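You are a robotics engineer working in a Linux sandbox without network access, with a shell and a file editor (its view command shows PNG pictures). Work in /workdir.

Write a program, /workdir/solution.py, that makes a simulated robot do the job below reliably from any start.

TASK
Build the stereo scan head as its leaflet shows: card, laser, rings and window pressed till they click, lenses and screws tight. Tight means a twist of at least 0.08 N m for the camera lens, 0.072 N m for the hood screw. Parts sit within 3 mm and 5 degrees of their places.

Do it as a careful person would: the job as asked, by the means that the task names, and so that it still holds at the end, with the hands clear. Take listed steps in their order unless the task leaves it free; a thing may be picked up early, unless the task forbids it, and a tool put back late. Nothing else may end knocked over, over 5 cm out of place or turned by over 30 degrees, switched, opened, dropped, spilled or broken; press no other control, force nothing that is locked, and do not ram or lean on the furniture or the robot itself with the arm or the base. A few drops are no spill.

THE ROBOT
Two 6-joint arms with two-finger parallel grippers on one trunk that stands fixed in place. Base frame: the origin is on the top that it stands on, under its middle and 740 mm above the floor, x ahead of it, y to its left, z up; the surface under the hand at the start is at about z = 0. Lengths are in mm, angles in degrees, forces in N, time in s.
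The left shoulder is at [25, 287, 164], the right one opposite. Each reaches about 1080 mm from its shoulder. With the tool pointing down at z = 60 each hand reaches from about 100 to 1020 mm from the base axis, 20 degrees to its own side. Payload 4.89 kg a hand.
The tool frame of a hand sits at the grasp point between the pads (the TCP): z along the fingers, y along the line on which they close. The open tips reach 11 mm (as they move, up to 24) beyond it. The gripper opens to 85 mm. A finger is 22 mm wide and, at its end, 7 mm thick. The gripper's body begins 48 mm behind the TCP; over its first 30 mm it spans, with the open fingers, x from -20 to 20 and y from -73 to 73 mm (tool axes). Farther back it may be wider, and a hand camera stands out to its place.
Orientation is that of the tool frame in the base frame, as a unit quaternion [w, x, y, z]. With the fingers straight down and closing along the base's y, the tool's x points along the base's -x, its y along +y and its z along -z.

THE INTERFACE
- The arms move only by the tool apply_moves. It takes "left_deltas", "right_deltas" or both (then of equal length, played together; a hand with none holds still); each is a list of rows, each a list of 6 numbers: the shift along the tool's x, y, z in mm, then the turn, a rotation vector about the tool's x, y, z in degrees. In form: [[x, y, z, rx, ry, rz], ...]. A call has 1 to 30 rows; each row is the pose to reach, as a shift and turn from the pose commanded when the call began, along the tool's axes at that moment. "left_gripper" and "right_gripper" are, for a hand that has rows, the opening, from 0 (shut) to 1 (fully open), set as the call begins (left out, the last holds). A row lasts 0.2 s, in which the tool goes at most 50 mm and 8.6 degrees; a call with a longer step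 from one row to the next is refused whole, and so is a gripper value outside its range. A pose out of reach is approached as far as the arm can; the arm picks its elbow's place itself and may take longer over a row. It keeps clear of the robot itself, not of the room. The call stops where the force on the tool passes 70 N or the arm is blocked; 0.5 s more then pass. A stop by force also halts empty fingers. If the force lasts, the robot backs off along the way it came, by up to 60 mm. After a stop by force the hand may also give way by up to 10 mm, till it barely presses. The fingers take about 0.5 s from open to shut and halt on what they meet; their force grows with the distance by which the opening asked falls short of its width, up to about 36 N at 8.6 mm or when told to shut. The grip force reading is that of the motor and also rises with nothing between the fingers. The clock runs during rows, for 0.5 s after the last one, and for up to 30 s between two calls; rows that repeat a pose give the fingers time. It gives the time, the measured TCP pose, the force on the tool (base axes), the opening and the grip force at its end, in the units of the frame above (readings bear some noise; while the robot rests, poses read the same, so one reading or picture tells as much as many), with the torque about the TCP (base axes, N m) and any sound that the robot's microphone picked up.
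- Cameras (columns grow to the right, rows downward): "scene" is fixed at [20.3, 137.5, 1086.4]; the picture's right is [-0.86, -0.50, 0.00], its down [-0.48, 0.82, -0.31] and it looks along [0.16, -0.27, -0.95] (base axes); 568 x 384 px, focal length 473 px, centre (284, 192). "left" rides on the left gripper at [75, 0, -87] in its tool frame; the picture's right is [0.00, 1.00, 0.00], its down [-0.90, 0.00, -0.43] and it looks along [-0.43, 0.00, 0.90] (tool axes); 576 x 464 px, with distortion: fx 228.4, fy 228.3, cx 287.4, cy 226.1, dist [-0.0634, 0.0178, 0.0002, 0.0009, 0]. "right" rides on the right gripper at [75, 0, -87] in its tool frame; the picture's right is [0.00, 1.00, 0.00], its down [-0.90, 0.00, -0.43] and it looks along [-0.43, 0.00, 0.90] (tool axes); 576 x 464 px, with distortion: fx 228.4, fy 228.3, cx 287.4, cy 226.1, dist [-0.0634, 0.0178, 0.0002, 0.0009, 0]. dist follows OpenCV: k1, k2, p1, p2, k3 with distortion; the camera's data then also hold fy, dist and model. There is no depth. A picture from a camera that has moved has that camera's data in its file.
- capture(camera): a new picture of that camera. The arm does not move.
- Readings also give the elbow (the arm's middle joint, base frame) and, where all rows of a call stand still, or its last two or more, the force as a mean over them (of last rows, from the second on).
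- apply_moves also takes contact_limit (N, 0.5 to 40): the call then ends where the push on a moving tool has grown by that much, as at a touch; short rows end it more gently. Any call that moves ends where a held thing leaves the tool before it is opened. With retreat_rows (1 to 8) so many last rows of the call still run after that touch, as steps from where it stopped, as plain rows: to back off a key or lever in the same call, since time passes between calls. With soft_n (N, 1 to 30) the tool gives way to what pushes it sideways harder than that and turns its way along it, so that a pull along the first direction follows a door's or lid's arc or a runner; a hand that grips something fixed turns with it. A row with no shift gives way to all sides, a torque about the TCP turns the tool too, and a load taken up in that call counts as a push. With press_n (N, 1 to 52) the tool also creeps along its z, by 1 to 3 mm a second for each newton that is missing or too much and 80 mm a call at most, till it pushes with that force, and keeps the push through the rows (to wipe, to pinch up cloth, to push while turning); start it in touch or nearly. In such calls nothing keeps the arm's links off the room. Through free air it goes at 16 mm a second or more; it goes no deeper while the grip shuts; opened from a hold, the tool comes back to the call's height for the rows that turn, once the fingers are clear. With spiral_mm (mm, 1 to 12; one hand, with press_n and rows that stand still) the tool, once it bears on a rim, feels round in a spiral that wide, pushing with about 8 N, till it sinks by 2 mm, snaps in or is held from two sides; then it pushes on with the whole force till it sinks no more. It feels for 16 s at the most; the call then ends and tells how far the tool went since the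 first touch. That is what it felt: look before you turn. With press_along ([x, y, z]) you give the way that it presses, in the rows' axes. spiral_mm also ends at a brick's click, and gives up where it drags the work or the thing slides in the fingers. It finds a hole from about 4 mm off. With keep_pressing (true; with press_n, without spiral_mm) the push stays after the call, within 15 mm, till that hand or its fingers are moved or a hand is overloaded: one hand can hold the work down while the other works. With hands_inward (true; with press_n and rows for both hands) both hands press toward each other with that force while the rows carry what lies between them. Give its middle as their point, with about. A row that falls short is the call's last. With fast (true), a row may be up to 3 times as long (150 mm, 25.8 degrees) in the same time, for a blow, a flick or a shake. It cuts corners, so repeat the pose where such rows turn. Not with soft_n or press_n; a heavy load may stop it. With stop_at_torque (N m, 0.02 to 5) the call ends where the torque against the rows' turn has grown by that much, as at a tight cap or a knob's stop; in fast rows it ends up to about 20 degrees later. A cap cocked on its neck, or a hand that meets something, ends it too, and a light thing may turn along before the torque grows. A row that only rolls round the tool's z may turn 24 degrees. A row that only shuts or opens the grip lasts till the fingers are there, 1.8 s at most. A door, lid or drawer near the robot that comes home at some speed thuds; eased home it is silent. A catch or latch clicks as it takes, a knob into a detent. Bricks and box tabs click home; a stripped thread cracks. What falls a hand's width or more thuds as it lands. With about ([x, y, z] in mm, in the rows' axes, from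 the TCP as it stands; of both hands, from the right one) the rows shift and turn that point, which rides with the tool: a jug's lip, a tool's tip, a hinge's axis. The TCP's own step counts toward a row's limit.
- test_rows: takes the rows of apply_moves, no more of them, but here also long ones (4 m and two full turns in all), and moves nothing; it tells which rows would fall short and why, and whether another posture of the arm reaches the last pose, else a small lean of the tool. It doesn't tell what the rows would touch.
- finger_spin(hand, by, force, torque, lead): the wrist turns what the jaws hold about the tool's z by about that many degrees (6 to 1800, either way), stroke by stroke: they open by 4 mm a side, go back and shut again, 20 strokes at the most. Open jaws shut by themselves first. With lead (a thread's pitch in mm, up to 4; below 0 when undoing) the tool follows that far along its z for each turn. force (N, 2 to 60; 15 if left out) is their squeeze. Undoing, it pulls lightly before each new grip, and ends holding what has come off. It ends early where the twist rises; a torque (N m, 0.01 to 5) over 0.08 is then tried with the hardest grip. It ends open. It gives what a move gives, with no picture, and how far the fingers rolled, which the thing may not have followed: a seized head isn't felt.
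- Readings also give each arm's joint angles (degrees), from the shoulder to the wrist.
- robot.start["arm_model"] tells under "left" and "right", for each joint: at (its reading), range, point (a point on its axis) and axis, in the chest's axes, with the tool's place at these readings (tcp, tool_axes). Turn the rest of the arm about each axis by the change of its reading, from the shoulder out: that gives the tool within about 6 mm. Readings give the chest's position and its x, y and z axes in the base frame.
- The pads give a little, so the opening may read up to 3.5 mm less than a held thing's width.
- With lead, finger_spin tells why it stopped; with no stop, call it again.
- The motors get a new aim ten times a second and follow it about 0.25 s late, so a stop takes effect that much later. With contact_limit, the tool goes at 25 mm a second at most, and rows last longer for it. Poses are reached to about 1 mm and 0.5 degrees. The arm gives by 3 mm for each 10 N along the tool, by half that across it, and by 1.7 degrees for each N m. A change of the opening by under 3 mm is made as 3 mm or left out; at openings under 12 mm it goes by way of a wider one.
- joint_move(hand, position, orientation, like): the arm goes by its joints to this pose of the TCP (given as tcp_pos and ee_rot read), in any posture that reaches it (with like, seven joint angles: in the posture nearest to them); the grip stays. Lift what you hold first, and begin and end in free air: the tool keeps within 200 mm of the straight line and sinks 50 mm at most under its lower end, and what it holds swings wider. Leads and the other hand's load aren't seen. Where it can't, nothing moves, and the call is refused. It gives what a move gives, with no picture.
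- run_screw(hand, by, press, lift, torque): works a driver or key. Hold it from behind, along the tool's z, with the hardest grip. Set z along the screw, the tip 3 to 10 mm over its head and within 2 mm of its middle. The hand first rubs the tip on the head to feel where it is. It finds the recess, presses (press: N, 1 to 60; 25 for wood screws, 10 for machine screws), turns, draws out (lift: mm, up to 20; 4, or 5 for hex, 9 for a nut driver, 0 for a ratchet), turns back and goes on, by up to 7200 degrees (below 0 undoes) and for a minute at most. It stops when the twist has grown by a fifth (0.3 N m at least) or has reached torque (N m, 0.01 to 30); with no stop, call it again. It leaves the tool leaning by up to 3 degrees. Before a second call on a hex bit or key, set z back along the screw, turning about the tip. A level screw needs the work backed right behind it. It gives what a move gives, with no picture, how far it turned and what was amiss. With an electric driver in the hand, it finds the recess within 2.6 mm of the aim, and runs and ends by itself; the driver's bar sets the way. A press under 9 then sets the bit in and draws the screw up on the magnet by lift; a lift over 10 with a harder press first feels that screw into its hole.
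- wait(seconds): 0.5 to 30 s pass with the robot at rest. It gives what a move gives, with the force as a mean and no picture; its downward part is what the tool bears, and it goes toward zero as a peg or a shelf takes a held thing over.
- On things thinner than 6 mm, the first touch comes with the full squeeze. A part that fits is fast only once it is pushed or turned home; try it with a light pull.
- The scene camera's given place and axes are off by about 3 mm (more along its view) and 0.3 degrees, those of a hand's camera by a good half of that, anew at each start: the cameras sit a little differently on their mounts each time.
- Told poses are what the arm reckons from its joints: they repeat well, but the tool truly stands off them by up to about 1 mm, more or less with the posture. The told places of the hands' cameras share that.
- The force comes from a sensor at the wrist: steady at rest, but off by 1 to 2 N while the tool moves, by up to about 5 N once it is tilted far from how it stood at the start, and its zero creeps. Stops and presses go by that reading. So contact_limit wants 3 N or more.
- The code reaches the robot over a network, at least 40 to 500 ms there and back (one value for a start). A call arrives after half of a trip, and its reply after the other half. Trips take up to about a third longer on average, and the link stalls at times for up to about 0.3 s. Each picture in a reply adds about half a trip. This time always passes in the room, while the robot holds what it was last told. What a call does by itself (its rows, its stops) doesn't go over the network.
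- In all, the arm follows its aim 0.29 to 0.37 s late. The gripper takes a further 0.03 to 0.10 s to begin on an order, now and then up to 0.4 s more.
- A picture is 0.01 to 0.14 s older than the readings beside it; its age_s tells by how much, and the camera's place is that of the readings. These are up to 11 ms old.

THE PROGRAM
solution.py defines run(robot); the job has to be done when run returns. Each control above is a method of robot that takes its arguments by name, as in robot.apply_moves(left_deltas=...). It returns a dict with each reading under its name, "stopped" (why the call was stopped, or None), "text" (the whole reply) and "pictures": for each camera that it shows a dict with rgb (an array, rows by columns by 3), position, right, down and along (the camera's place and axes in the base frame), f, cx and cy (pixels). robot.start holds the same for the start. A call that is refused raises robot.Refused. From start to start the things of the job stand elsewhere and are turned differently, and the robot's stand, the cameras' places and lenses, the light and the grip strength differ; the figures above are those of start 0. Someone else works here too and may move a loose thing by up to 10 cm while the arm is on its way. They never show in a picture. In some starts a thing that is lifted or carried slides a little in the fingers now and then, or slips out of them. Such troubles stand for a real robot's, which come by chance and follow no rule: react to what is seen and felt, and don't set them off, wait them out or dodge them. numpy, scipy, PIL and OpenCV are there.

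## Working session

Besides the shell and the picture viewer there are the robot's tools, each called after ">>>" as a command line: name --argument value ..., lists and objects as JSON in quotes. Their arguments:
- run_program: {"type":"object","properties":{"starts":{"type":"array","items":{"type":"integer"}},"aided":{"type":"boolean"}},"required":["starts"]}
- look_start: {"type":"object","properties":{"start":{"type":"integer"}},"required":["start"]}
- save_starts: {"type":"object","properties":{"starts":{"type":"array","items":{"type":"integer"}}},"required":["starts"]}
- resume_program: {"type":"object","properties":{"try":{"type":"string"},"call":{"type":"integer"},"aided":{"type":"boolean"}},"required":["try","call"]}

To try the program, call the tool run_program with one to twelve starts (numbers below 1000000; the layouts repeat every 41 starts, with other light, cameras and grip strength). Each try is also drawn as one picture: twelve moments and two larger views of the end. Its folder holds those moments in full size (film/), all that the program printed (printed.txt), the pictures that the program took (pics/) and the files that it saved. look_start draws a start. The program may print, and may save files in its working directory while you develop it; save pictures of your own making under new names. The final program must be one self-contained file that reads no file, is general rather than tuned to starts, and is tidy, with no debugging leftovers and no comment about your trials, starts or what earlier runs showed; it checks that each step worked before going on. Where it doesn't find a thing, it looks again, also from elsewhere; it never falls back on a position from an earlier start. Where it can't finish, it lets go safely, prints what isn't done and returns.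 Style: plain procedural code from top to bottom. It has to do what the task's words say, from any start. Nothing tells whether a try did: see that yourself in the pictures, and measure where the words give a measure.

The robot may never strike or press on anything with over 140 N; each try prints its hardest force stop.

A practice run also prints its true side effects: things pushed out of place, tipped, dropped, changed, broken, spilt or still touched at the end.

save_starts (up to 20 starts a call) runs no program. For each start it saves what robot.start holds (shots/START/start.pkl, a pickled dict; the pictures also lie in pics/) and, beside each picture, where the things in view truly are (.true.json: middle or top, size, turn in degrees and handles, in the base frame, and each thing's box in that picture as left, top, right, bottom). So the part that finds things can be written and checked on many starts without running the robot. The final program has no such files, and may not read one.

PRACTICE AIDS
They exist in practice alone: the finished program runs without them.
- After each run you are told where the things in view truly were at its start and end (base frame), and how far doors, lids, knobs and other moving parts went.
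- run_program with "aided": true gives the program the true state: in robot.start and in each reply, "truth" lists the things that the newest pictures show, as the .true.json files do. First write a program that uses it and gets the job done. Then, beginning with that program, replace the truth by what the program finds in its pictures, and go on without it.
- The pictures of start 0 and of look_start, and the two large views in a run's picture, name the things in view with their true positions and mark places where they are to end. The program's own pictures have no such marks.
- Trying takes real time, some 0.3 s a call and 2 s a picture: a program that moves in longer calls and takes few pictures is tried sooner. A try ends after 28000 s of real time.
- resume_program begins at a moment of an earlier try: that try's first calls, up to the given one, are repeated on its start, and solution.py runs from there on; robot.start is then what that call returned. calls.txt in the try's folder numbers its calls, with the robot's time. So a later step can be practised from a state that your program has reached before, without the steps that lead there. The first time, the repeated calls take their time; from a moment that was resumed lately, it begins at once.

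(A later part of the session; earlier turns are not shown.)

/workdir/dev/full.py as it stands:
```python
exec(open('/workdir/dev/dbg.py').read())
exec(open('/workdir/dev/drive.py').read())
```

View /workdir/v/a.png

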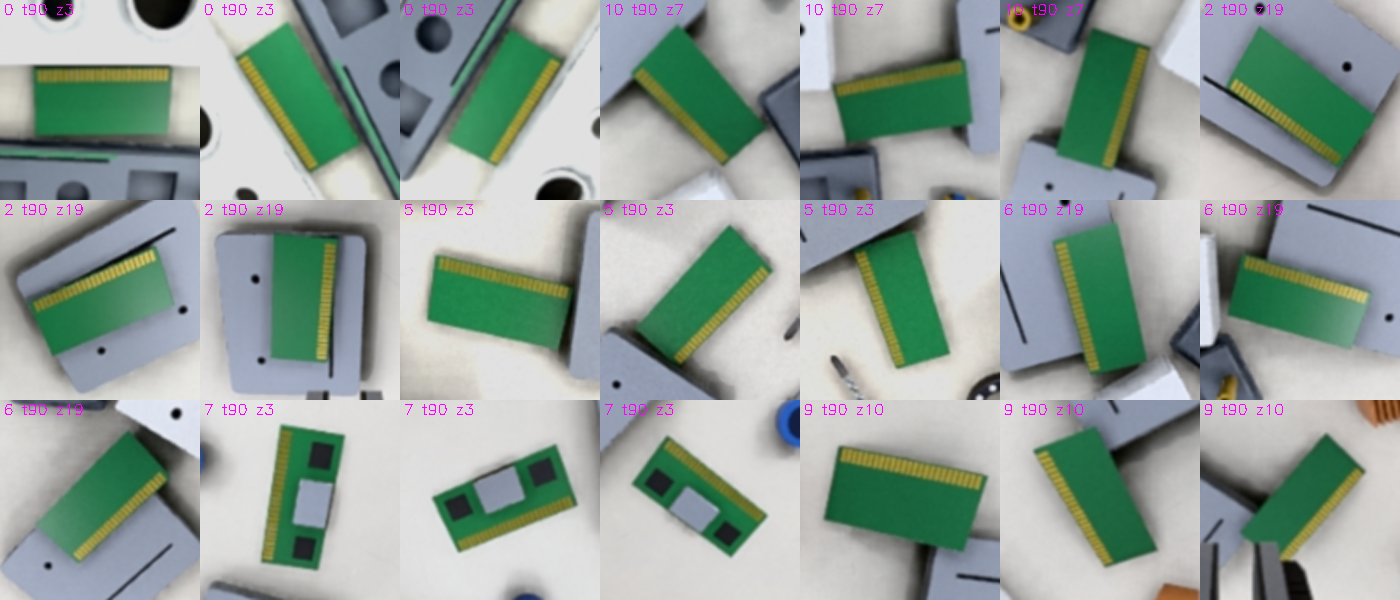

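```bash
cd /workdir; cp dev/full.py solution.py; wc -l src/*.py; cat src/a0_note.py src/a_geometry.py src/b_parts.py
```

```text
     1 src/a0_note.py
   164 src/a_geometry.py
   137 src/b_parts.py
   177 src/c_vision.py
   343 src/d_motion.py
   206 src/e_finding.py
    58 src/f_clutter.py
   226 src/g_survey.py
   211 src/h_grips.py
   193 src/i_handling.py
   218 src/j_fitting.py
   121 src/k_job.py
  2055 total
def note(*a): pass
import itertools
import re

import cv2
import numpy as np
from scipy import ndimage
from scipy.spatial.transform import Rotation

HANDS = ("left", "right")
OTHER = {"left": "right", "right": "left"}
UP = np.array([0.0, 0.0, 1.0])


class Trouble(Exception):
    """A step did not work out."""


# ---------------------------------------------------------------- frames (4 x 4, mm and degrees)

def frame(position=(0, 0, 0), axes=np.eye(3)):
    result = np.eye(4)
    result[:3, :3] = axes
    result[:3, 3] = position
    return result


def shift(x=0.0, y=0.0, z=0.0):
    return frame((x, y, z))


def turn(x=0.0, y=0.0, z=0.0):
    return frame(axes=cv2.Rodrigues(np.radians([x, y, z]))[0])


def twist(six):
    return shift(*six[:3]) @ turn(*six[3:])


def untwist(pose):
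    return np.r_[pose[:3, 3], Rotation.from_matrix(pose[:3, :3]).as_rotvec(degrees=True)]


def inverse(pose):
    return frame(-pose[:3, :3].T @ pose[:3, 3], pose[:3, :3].T)


def carry(pose, points):
    return np.asarray(points, float) @ pose[:3, :3].T + pose[:3, 3]


def unit(vector):
    return vector / np.maximum(np.linalg.norm(vector, axis=-1, keepdims=True), 1e-9)


def heading(vector):
    return np.degrees(np.arctan2(vector[1], vector[0]))


def angle_between(a, b):
    return np.degrees(np.arccos(np.clip(unit(a) @ unit(b), -1, 1)))


def fingers_down(position, yaw):
    """Tool pose that points straight down; the hand camera looks along the heading yaw."""
    return shift(*position) @ turn(z=yaw) @ turn(y=180)


# ---------------------------------------------------------------- shapes

def block(length, width, z0, z1, colour=None, x=0.0, y=0.0, corner=0.5, edged=True):
    """A box standing on the part's x-y plane; edged tells whether its edges show clearly."""
    return {"middle": np.array([x, y, (z0 + z1) / 2]), "half": np.array([length, width, z1 - z0]) / 2,
            "corner": corner, "round": False, "colour": colour, "edged": edged}


def drum(diameter, z0, z1, colour=None, x=0.0, y=0.0, edged=True):
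    return dict(block(diameter, diameter, z0, z1, colour, x, y, diameter / 2, edged), round=True)


def distance_to(solid, points):
    """Distance of points (in the solid's part frame) from the solid; below zero inside it."""
    offset = np.abs(points - solid["middle"])
    if solid["round"]:
        offset = np.stack([np.hypot(offset[..., 0], offset[..., 1]), offset[..., 2]], -1) - solid["half"][1:]
    else:
        offset = offset - solid["half"]
    return np.linalg.norm(np.maximum(offset, 0), axis=-1) + np.minimum(offset.max(-1), 0)


def ray_span(solid, eye, points, shrink=0.15):
    """Where the rays from eye (0) through points (1) enter and leave the solid."""
    start, way, half = eye - solid["middle"], points - eye, solid["half"] - shrink
    way = np.where(np.abs(way) < 1e-9, 1e-9, way)
    a, b = (-half - start) / way, (half - start) / way
    enter, leave = np.minimum(a, b).max(1), np.maximum(a, b).min(1)
    if solid["round"]:
        square = (way[:, :2] ** 2).sum(1)
        nearest = -(way[:, :2] @ start[:2]) / square
        depth = nearest ** 2 - (start[:2] @ start[:2] - half[0] ** 2) / square
        root = np.sqrt(np.maximum(depth, 0))
        enter, leave = np.maximum(enter, nearest - root), np.minimum(leave, nearest + root)
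    return enter, leave


def perimeter(solid, spacing):
    """Points round the solid's cross-section, with their outward normals."""
    corner = solid["corner"]
    core = solid["half"][:2] - corner
    count = max(int(np.ceil(corner * np.pi / 2 / spacing)), 3) if solid["round"] else 0
    points, normals = [], []
    for quarter, signs in enumerate([(1, 1), (-1, 1), (-1, -1), (1, -1)]):
        for angle in (quarter + (np.arange(count) + 0.5) / max(count, 1)) * np.pi / 2:
            normals.append([np.cos(angle), np.sin(angle)])
            points.append(corner * np.array(normals[-1]))
        if not solid["round"]:
            normal = np.round([np.cos((quarter + 1) * np.pi / 2), np.sin((quarter + 1) * np.pi / 2)])
            first = core * signs + corner * normal
            last = 2 * (first @ normal) * normal - first
            steps = max(int(np.linalg.norm(last - first) / spacing), 1)
            for share in (np.arange(steps) + 1) / (steps + 1):
                normals.append(normal)
                points.append(first + share * (last - first))
    return np.array(points) + solid["middle"][:2], np.array(normals)


def outline(solid, eye, spacing):
    """Points on the solid's contour as seen from eye, with tangents and outward normals."""
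    z0, z1 = solid["middle"][2] - solid["half"][2], solid["middle"][2] + solid["half"][2]
    flat, side = perimeter(solid, spacing)
    side = np.c_[side, np.zeros(len(side))]
    facing = ((eye[:2] - flat) * side[:, :2]).sum(1) > 0
    points, tangents, normals = [], [], []
    for z, cap in ((z0, -UP), (z1, UP)):
        on = facing != ((eye[2] - z) * cap[2] > 0)
        points.append(np.c_[flat[on], np.full(on.sum(), z)])
        tangents.append(np.cross(UP, side[on]))
        normals.append(side[on] + cap)
    core = solid["half"][:2] - solid["corner"]
    pivots = solid["middle"][:2] + core * np.array([(1, 1), (-1, 1), (-1, -1), (1, -1)])
    ways = pivots - eye[:2]
    reach = np.linalg.norm(ways, axis=1)
    if facing.any() and reach.min() > solid["corner"]:
        ahead = unit(solid["middle"][:2] - eye[:2])
        angles = np.arctan2(ahead[0] * ways[:, 1] - ahead[1] * ways[:, 0], ways @ ahead)
        steps = max(int((z1 - z0) / spacing), 1)
        heights = z0 + (z1 - z0) * (np.arange(steps) + 1) / (steps + 1)
        for sign in (1, -1):
            graze = sign * angles + np.arcsin(solid["corner"] / reach)
            angle = np.arctan2(ahead[1], ahead[0]) + sign * (graze.max() + np.pi / 2)
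            normal = np.array([np.cos(angle), np.sin(angle), 0])
            foot = pivots[graze.argmax()] + solid["corner"] * normal[:2]
            points.append(np.c_[np.tile(foot, (steps, 1)), heights])
            tangents.append(np.tile(UP, (steps, 1)))
            normals.append(np.tile(normal, (steps, 1)))
    return np.vstack(points), np.vstack(tangents), np.vstack(normals)


def rim(solid, eye, spacing):
    """The edge of the solid's top face (a pocket's mouth, a print), where eye is above it."""
    z = solid["middle"][2] + solid["half"][2]
    flat, side = perimeter(solid, spacing)
    points, side = np.c_[flat, np.full(len(flat), z)], np.c_[side, np.zeros(len(side))]
    on = unit(eye - points)[:, 2] > 0.25
    return points[on], np.cross(UP, side[on]), side[on]


# ---------------------------------------------------------------- the gripper

def tip_reach(opening):
    """How far the finger tips stand beyond the TCP at this opening."""
    return np.sqrt(57.5 ** 2 - (opening / 2 - 5.7) ** 2) - 33.0


def gripper_solids(opening):
    tip, half = tip_reach(opening), opening / 2
    solids = [block(40, 80, -80, -46)]
    for side in (1, -1):
        solids += [block(22, 8, tip - 38, tip, y=side * (half + 4)),
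                   block(22, 14, tip - 38, tip - 5, y=side * (half + 7)),
                   block(36, 34 + 0.3 * half, -80, tip - 40, y=side * (0.85 * half + 14))]
    return solids


def gripper_balls(opening):
    """The hand as balls (x, y, z, radius) in its tool frame."""
    tip, half = tip_reach(opening), opening / 2
    knuckle = np.array([58.0, -62 - 0.27 * opening])
    joint = np.array([half + 20, tip - 48])
    balls = [(0, 0, -150, 40), (0, 0, -122, 40), (0, 0, -72, 26), (0, 24, -82, 24), (0, -24, -82, 24),
             (80, 0, -99, 21), (55, 0, -112, 12), (-45, 0, -112, 21), (-45, 0, -94, 21)]
    for side in (1, -1):
        for x in (-7.5, 0, 7.5):
            balls.append((x, side * (half + 3.7), tip - 3.7, 3.7))
        for x, back in itertools.product((-4.5, 4.5), (12, 22, 32)):
            balls.append((x, side * (half + 7.2), tip - back, 7.2))
        for x in (-8, 8):
            balls += [(x, side * (half + 8), tip - 47, 11), (x, side * (half / 2 + 10), tip / 2 - 58, 11)]
        for share in (0, 0.5, 1):
            y, z = joint + share * (knuckle - joint)
            balls.append((0, side * y, z, 12))
    return np.array(balls, float)


# ---------------------------------------------------------------- the things of the job
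# A part's frame has its origin under its middle, and z up as it sits in the finished head.

DECK, LEDGE, HOOD_TOP, BOSS_TOP = 14.0, 6.0, 43.3, 49.2
ROOF = LEDGE + HOOD_TOP
CAMERA_X, SCREW_X, SINK_AT, LASER_AT, SLOT_Y = 68.0, 104.0, (-22.0, -8.0), (20.0, -4.0), 19.3


def lying(height, middle, tilt=90.0, spin=0.0):
    return shift(z=height) @ turn(y=tilt) @ turn(z=spin) @ shift(z=-middle)


def toppled(height):
    return shift(z=height) @ turn(x=180)


# solids: the body; marks: holes and prints on top faces; rests: the ways it may lie on the bench, the
# usual one first; key: a colour blob that gives it away (colour, height, radius), or a pair of such
# blobs (and their distance); count: how many the job has.
MODELS = {
    "chassis": {
        "solids": [block(234, 58, 0, LEDGE, "grey", corner=5), block(224, 50, LEDGE, DECK, "grey", edged=False),
                   *[drum(10.5, DECK, 46, "yellow", side * SCREW_X) for side in (1, -1)]],
        "marks": [*[block(29.8, 29.8, 0, DECK, "shade", side * CAMERA_X) for side in (1, -1)],
                  block(25.8, 25.8, 0, DECK, "shade", *SINK_AT), drum(20.8, 0, DECK, "shade", *LASER_AT),
                  block(80.8, 2.3, 0, DECK, "shade", 0, SLOT_Y),
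                  *[drum(5, 0, 46, "shade", side * SCREW_X) for side in (1, -1)]],
        "rests": [shift()], "key": ("yellow", 34, 5, 2 * SCREW_X), "body": "grey", "count": 1, "views": (6,),
        "by edges": 0.85},
    "hood": {
        "solids": [block(234, 58, 0, HOOD_TOP, "light", corner=2),
                   drum(19.5, HOOD_TOP, BOSS_TOP, None, *LASER_AT, edged=False),
                   *[drum(35, HOOD_TOP, BOSS_TOP, None, side * CAMERA_X, edged=False) for side in (1, -1)]],
        "marks": [*[block(1.9, 24, 0, HOOD_TOP, "shade", -34 + 4.8 * i, -8, 0.1) for i in range(6)],
                  *[drum(5.4, 0, HOOD_TOP, "shade", side * SCREW_X) for side in (1, -1)],
                  *[drum(29.2, 0, BOSS_TOP, "hole", side * CAMERA_X) for side in (1, -1)],
                  drum(14.6, 0, BOSS_TOP, "hole", *LASER_AT)],
        "rests": [shift()], "key": ("hole", 46, 11, 2 * CAMERA_X), "body": None, "count": 1, "views": (6,)},
    "holder": {
        "solids": [block(110, 90, 0, 16, "slate", corner=7)],
        "marks": [drum(5.4, 0, 16, "shade", side * 28, 22.4) for side in (1, -1)],
        "rests": [shift()], "key": ("slate", 14, 36), "body": "slate", "count": 1, "period": 180},
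    "card": {
        "solids": [block(79.5, 1.6, 0, 37.4, "green", corner=0.1), block(25.8, 4, 12.5, 34.5, "metal", 0, -2.8),
                   *[block(13, 1.4, 15.5, 26.5, "shade", side * 28, -1.5, 0.1) for side in (1, -1)]],
        "rests": [shift(z=4), lying(0.8, 18.7, spin=-90), lying(2.8, 18.7, spin=90)],
        "key": ("green", 26, 18), "body": None, "count": 1, "sunk": 13, "sure": 0.45, "views": (6, 170)},
    "sink": {
        "solids": [block(25, 25, 0, 34.2, "copper", corner=0.2)],
        "rests": [shift(), lying(12.5, 17), lying(12.5, 17, spin=90), toppled(34.2)],
        "key": ("copper", 14, 12), "body": "copper", "count": 1, "period": 180},
    "laser": {
        "solids": [drum(19.8, 0, 22, "blue"), drum(20.2, 22, 30, "yellow"), drum(19.8, 30, 38, "blue"),
                   drum(12.2, 38, 41.8, None, edged=False)],
        "rests": [lying(10, 19), shift(), toppled(41.8)], "key": ("blue", 10, 13), "body": "blue", "count": 1, "period": 0},
    "module": {
        "solids": [block(28.6, 28.6, 0, 30.5, "red", corner=2), drum(25.3, 30.5, 35.5, "metal")],
        "rests": [shift(), lying(14.3, 15), toppled(35.5)], "key": ("red", 14, 14), "body": "red", "count": 2, "period": 90},
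    "screw": {
        "solids": [drum(5, 0, 22, "steel"), drum(9, 22, 26, "steel")],
        "rests": [lying(3.6, 15, 83.8), shift(), toppled(26)], "key": ("steel", 3.5, 6), "body": "steel", "count": 2, "period": 0},
    "lens": {
        "solids": [drum(16, 0, 5.5, "metal", edged=False), drum(23.5, 5.5, 21.4, "dark"),
                   drum(25.4, 21.4, 23.6, "metal", edged=False), drum(27.2, 23.6, 41, "dark")],
        "rests": [lying(13.2, 23, 87), shift(), toppled(41)], "key": ("dark", 13, 13), "body": "dark", "count": 2, "period": 0},
    "ring": {
        "solids": [drum(52, 0, 11.8, "dark")],
        "marks": [drum(35.5, 0, 11.8, "open")],
        "rests": [shift(), toppled(11.8)], "key": ("dark", 8, 26), "body": "dark", "count": 2, "period": 0},
    "window": {
        "solids": [drum(26, 0, 15.4, "blue")],
        "marks": [drum(18, 0, 15.4, "shade")],
        "rests": [shift(), lying(13, 7.7), toppled(15.4)], "key": ("blue", 9, 12), "body": "blue", "count": 1, "period": 0},
    "driver": {
        "solids": [drum(5.5, 0, 105, edged=False), drum(25, 105, 128, "copper"), drum(31, 128, 188, "dark"),
                   drum(31, 188, 200, "copper")],
        "rests": [lying(14.5, 155, 86)], "key": ("copper", 14, 10, 78), "body": "dark", "count": 1},
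}


def middle_of(model):
    """The middle of the thing's main body, on its own z axis."""
    return UP * np.average([solid["middle"][2] for solid in model["solids"]],
                           weights=[solid["half"].prod() for solid in model["solids"]])


def balls_of(model):
    """A carried thing as balls (x, y, z, radius) in its own frame."""
    balls = []
    for solid in model["solids"]:
        radius = min(solid["half"].min(), 8.0) if not solid["round"] else min(solid["half"].min(), 14.0)
        room = solid["half"] - radius
        spots = [np.linspace(-r, r, int(np.ceil(2 * r / max(2 * radius, 14))) + 1) for r in room]
        for spot in itertools.product(*spots):
            across = np.hypot(spot[0], spot[1])
            scale = min(1.0, room[0] / across) if solid["round"] and across else 1.0
            balls.append([*(solid["middle"] + np.array(spot) * (scale, scale, 1)), radius])
    return np.array(balls)
```

```bash
cd /workdir; cat src/c_vision.py
```

```text
# ---------------------------------------------------------------- pictures and model fitting

# How the layers of a picture (red, green, blue, coolness) change from the background to each colour.
DARKER, COOLER = (-0.33, -0.34, -0.33, 0), (0, 0, 0, 3.0)
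TINTS = {"dark": DARKER, "shade": DARKER, "hole": DARKER, "metal": np.negative(DARKER), "open": np.negative(DARKER),
         "steel": COOLER, "light": COOLER, "slate": COOLER, "grey": (-1.3, -0.34, 0.65, 0), "red": (1.0, -1.0, 0.0, 0), "copper": (0.8, 0, -0.8, 0),
         "blue": (-1.0, 0.0, 1.0, 0), "green": (-0.6, 1.0, -0.4, 0), "yellow": (0.5, 0.5, -1.0, 0)}
FULL = {"uint8": np.float32(255), "int16": np.float32(4096)}    # pictures are kept as whole numbers; these stand for 1
LOWEST_ROW = 340                                                # below it a hand camera sees little but its gripper
mount = {hand: np.eye(4) for hand in HANDS}                     # where each camera truly is, from its told pose


def develop(picture, hand, tool, opening):
    """A hand camera's picture, scaled so that the bright bench is neutral and about 1.

    Its layers are red, green, blue and coolness: blueness whatever the brightness, which shows no shadows.
    """
    axes = np.array([picture["right"], picture["down"], picture["along"]], float).T
    shot = {"hand": hand, "tool": tool, "opening": opening, "layers": picture["rgb"].astype(np.uint8),
            "told": frame(picture["position"], Rotation.from_matrix(axes).as_matrix()),
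            "focal": np.array([picture["f"], picture.get("fy", picture["f"])]),
            "centre": np.array([picture["cx"], picture["cy"]]), "dist": np.array(picture.get("dist", np.zeros(5)))}
    rgb = shot["layers"] / np.float32(255)
    ground = np.mgrid[0:560:10, -460:300:10, 0:1].reshape(3, -1).T
    pixels = project(shot, ground[in_view(shot, ground)])
    tones = sample(shot["layers"], pixels[None])[0] if len(pixels) > 150 else rgb[:250:4, ::4].reshape(-1, 3)
    white = np.median(tones[tones.sum(1) >= np.percentile(tones.sum(1), 60)], axis=0)
    rgb = cv2.GaussianBlur(rgb / np.maximum(white, 0.13), (0, 0), 0.6)
    coolness = (rgb[..., 2] - rgb[..., :2].mean(2)) / (rgb.mean(2) + 0.1)
    shot["layers"] = np.int16(np.dstack([rgb, coolness]) * FULL["int16"])
    return shot


def camera(shot):
    return shot["told"] @ mount[shot["hand"]]


def project(shot, points, eye=None):
    """Pixels of base-frame points; those behind the camera or far off its view land outside."""
    local = carry(inverse(camera(shot) if eye is None else eye), points)
    x, y = np.moveaxis(local[..., :2] / np.maximum(local[..., 2:], 1e-3), -1, 0)
    k1, k2, p1, p2, k3 = shot["dist"]
    square = np.minimum(x * x + y * y, 4.0)
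    radial = 1 + square * (k1 + square * (k2 + square * k3))
    bent = np.stack([x * radial + 2 * p1 * x * y + p2 * (square + 2 * x * x),
                     y * radial + p1 * (square + 2 * y * y) + 2 * p2 * x * y], -1)
    return np.clip(bent * shot["focal"] + shot["centre"], -1e4, 1e4)


def sample(image, pixels):
    pixels = pixels.astype(np.float32)
    values = cv2.remap(image, pixels[..., 0], pixels[..., 1], cv2.INTER_LINEAR, borderMode=cv2.BORDER_REPLICATE)
    return values / FULL[image.dtype.name]


def in_view(shot, points, screens=(), border=4):
    """Which points are in the picture and not behind the gripper or one of the screens."""
    pixels = project(shot, points)
    height, width = shot["layers"].shape[:2]
    seen = (pixels > border).all(1) & (pixels < (width - border, height - border)).all(1)
    eye = camera(shot)[:3, 3]
    for pose, solids in [(shot["tool"], gripper_solids(shot["opening"])), *screens]:
        back = inverse(pose)
        local_eye, local = carry(back, eye), carry(back, points)
        for solid in solids:
            enter, leave = ray_span(solid, local_eye, local, -1.2)
            seen &= ~((enter < leave) & (leave > 0) & (enter < 1.0))
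    return seen


def visible_edges(model, pose, shot, screens=(), spacing=2.0):
    """The model's edge points that this picture should show: points, tangents, normals, colours."""
    eye = carry(inverse(pose), camera(shot)[:3, 3])
    found = []
    for kind, solids in ((outline, model["solids"]), (rim, model.get("marks", ()))):
        for solid in solids:
            if not solid["edged"]:
                continue
            points, tangents, normals = kind(solid, eye, spacing)
            keep = np.ones(len(points), bool)
            for other in model["solids"]:
                if other is not solid and len(points):
                    enter, leave = ray_span(other, eye, points, 0.15 if kind is rim else -0.1)
                    alike = kind is outline and other["colour"] == solid["colour"]
                    keep &= ~((enter < leave) & ((enter < 1) | alike))
            colours = np.tile(TINTS[solid["colour"]], (len(points), 1))
            found.append(np.c_[points, tangents, normals, colours][keep])
    edges = np.vstack(found)
    return edges[in_view(shot, carry(pose, edges[:, :3]), screens)] if len(edges) else edges


def match_edges(shot, pose, edges, reach):
    """For each edge point, the nearby step in its colour: pixel, direction across, strength."""
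    at = project(shot, carry(pose, edges[:, :3]))
    along = unit(project(shot, carry(pose, edges[:, :3] + 0.1 * edges[:, 3:6])) - at)
    across = np.c_[-along[:, 1], along[:, 0]]
    outward = project(shot, carry(pose, edges[:, :3] + 0.1 * edges[:, 6:9])) - at
    across *= np.where((across * outward).sum(1) < 0, -1, 1)[:, None]
    steps = np.arange(-reach - 1.5, reach + 1.51, 0.5)
    line = at[:, None] + steps[:, None] * across[:, None]
    colour = sum(sample(shot["layers"], line + side * along[:, None]) for side in (-1, 0, 1)) / 3
    level = (colour * edges[:, None, 9:]).sum(2)
    drop, steps = level[:, :-4] - level[:, 4:], steps[2:-2]
    peak = (drop[:, 1:-1] >= drop[:, :-2]) & (drop[:, 1:-1] >= drop[:, 2:])
    merit = np.where(peak, drop[:, 1:-1], 0) * np.exp(-0.5 * (steps[1:-1] / reach) ** 2)
    best, rows = merit.argmax(1) + 1, np.arange(len(at))
    before, top, after = drop[rows, best - 1], drop[rows, best], drop[rows, best + 1]
    offset = steps[best] + 0.25 * np.clip((after - before) / np.maximum(2 * top - before - after, 1e-6), -1, 1)
    return at + offset[:, None] * across, across, np.where(merit.max(1) > 0, top, 0), offset


def fit(model, pose, shots, slack, pivot=None, reaches=(6, 4, 2.5, 2), screens=(), calibrate=False):
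    """Move pose till the model's edges lie on those in the pictures.

    slack: how far it may be off, in the axes of pivot (three shifts, three turns). With
    calibrate the camera's place on its mount is refined too. Returns the pose, the share
    of edge points that were found in place, and how many were in view.
    """
    pivot = shift(*pose[:3, 3]) if pivot is None else pivot
    local, hand = inverse(pivot) @ pose, shots[0]["hand"]
    slack = np.r_[slack, 0.4, [2.0, 2.0, 2.0, 0.25, 0.25, 0.25] if calibrate else np.zeros(6)]
    free = np.flatnonzero(slack)
    change = np.r_[np.zeros(7), untwist(mount[hand])]
    share = count = 0
    for reach in reaches:
        pose = pivot @ twist(change[:6]) @ local
        matches = []
        for shot in shots:
            edges = visible_edges(model, pose, shot, screens)
            if len(edges):
                matches.append((shot, edges[:, :3], *match_edges(shot, pose, edges, reach)))
        count = sum(len(match[1]) for match in matches)
        if count < 8:
            return pose, 0.0, count
        strength = np.concatenate([match[4] for match in matches])
        trust = np.clip(strength / 0.12 - 0.15, 0, 1)

        def misfit(values):
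            moved, parts = pivot @ twist(values[:6]) @ local, []
            for shot, points, pixels, across, _, _ in matches:
                eye = shot["told"] @ twist(values[7:]) if calibrate else None
                parts.append(((project(shot, carry(moved, points), eye) - pixels) * across).sum(1))
            return np.concatenate(parts) + values[6]

        error = misfit(change)
        slopes = np.array([misfit(change + 0.01 * np.eye(13)[i]) - error for i in free]).T / 0.01
        step = np.zeros(len(free))
        for scale in (reach / 2, reach / 3, reach / 5, reach / 5):
            weight = trust / (1 + ((error + slopes @ step) / scale) ** 2) ** 2
            normal = slopes.T @ (slopes * weight[:, None]) + np.diag(slack[free] ** -2.0)
            step = -np.linalg.solve(normal, slopes.T @ (weight * error) + change[free] / slack[free] ** 2)
        change[free] += step
        share = float(np.mean(trust * (np.abs(error + slopes @ step) < 1.0)))
        if calibrate:
            mount[hand] = twist(change[7:])
    return pivot @ twist(change[:6]) @ local, share, count


def rays(shot, pixels):
    """Directions (camera axes, z = 1) of these pixels."""
    (fx, fy), (cx, cy) = shot["focal"], shot["centre"]
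    matrix = np.array([[fx, 0, cx], [0, fy, cy], [0, 0, 1]])
    flat = cv2.undistortPoints(np.float32(pixels).reshape(-1, 1, 2), matrix, shot["dist"])[:, 0]
    return np.c_[flat, np.ones(len(flat))]


def unhidden(shot):
    """The picture's pixels that neither the hand nor its load covers (1, else 0)."""
    if "unhidden" not in shot:
        height, width = LOWEST_ROW, shot["layers"].shape[1]
        pixels = np.mgrid[1.5:height:4, 1.5:width:4][::-1].reshape(2, -1).T
        seen = in_view(shot, carry(camera(shot), 400 * rays(shot, pixels)), shot.get("load", ()), border=0)
        seen = cv2.resize(cv2.erode(np.float32(seen.reshape(height // 4, -1)), np.ones((3, 3))), (width, height))
        shot["unhidden"] = cv2.copyMakeBorder(np.uint8(255 * seen[2:-2, 2:-2]), 2, 2, 2, 2, cv2.BORDER_CONSTANT)
    return shot["unhidden"]
```

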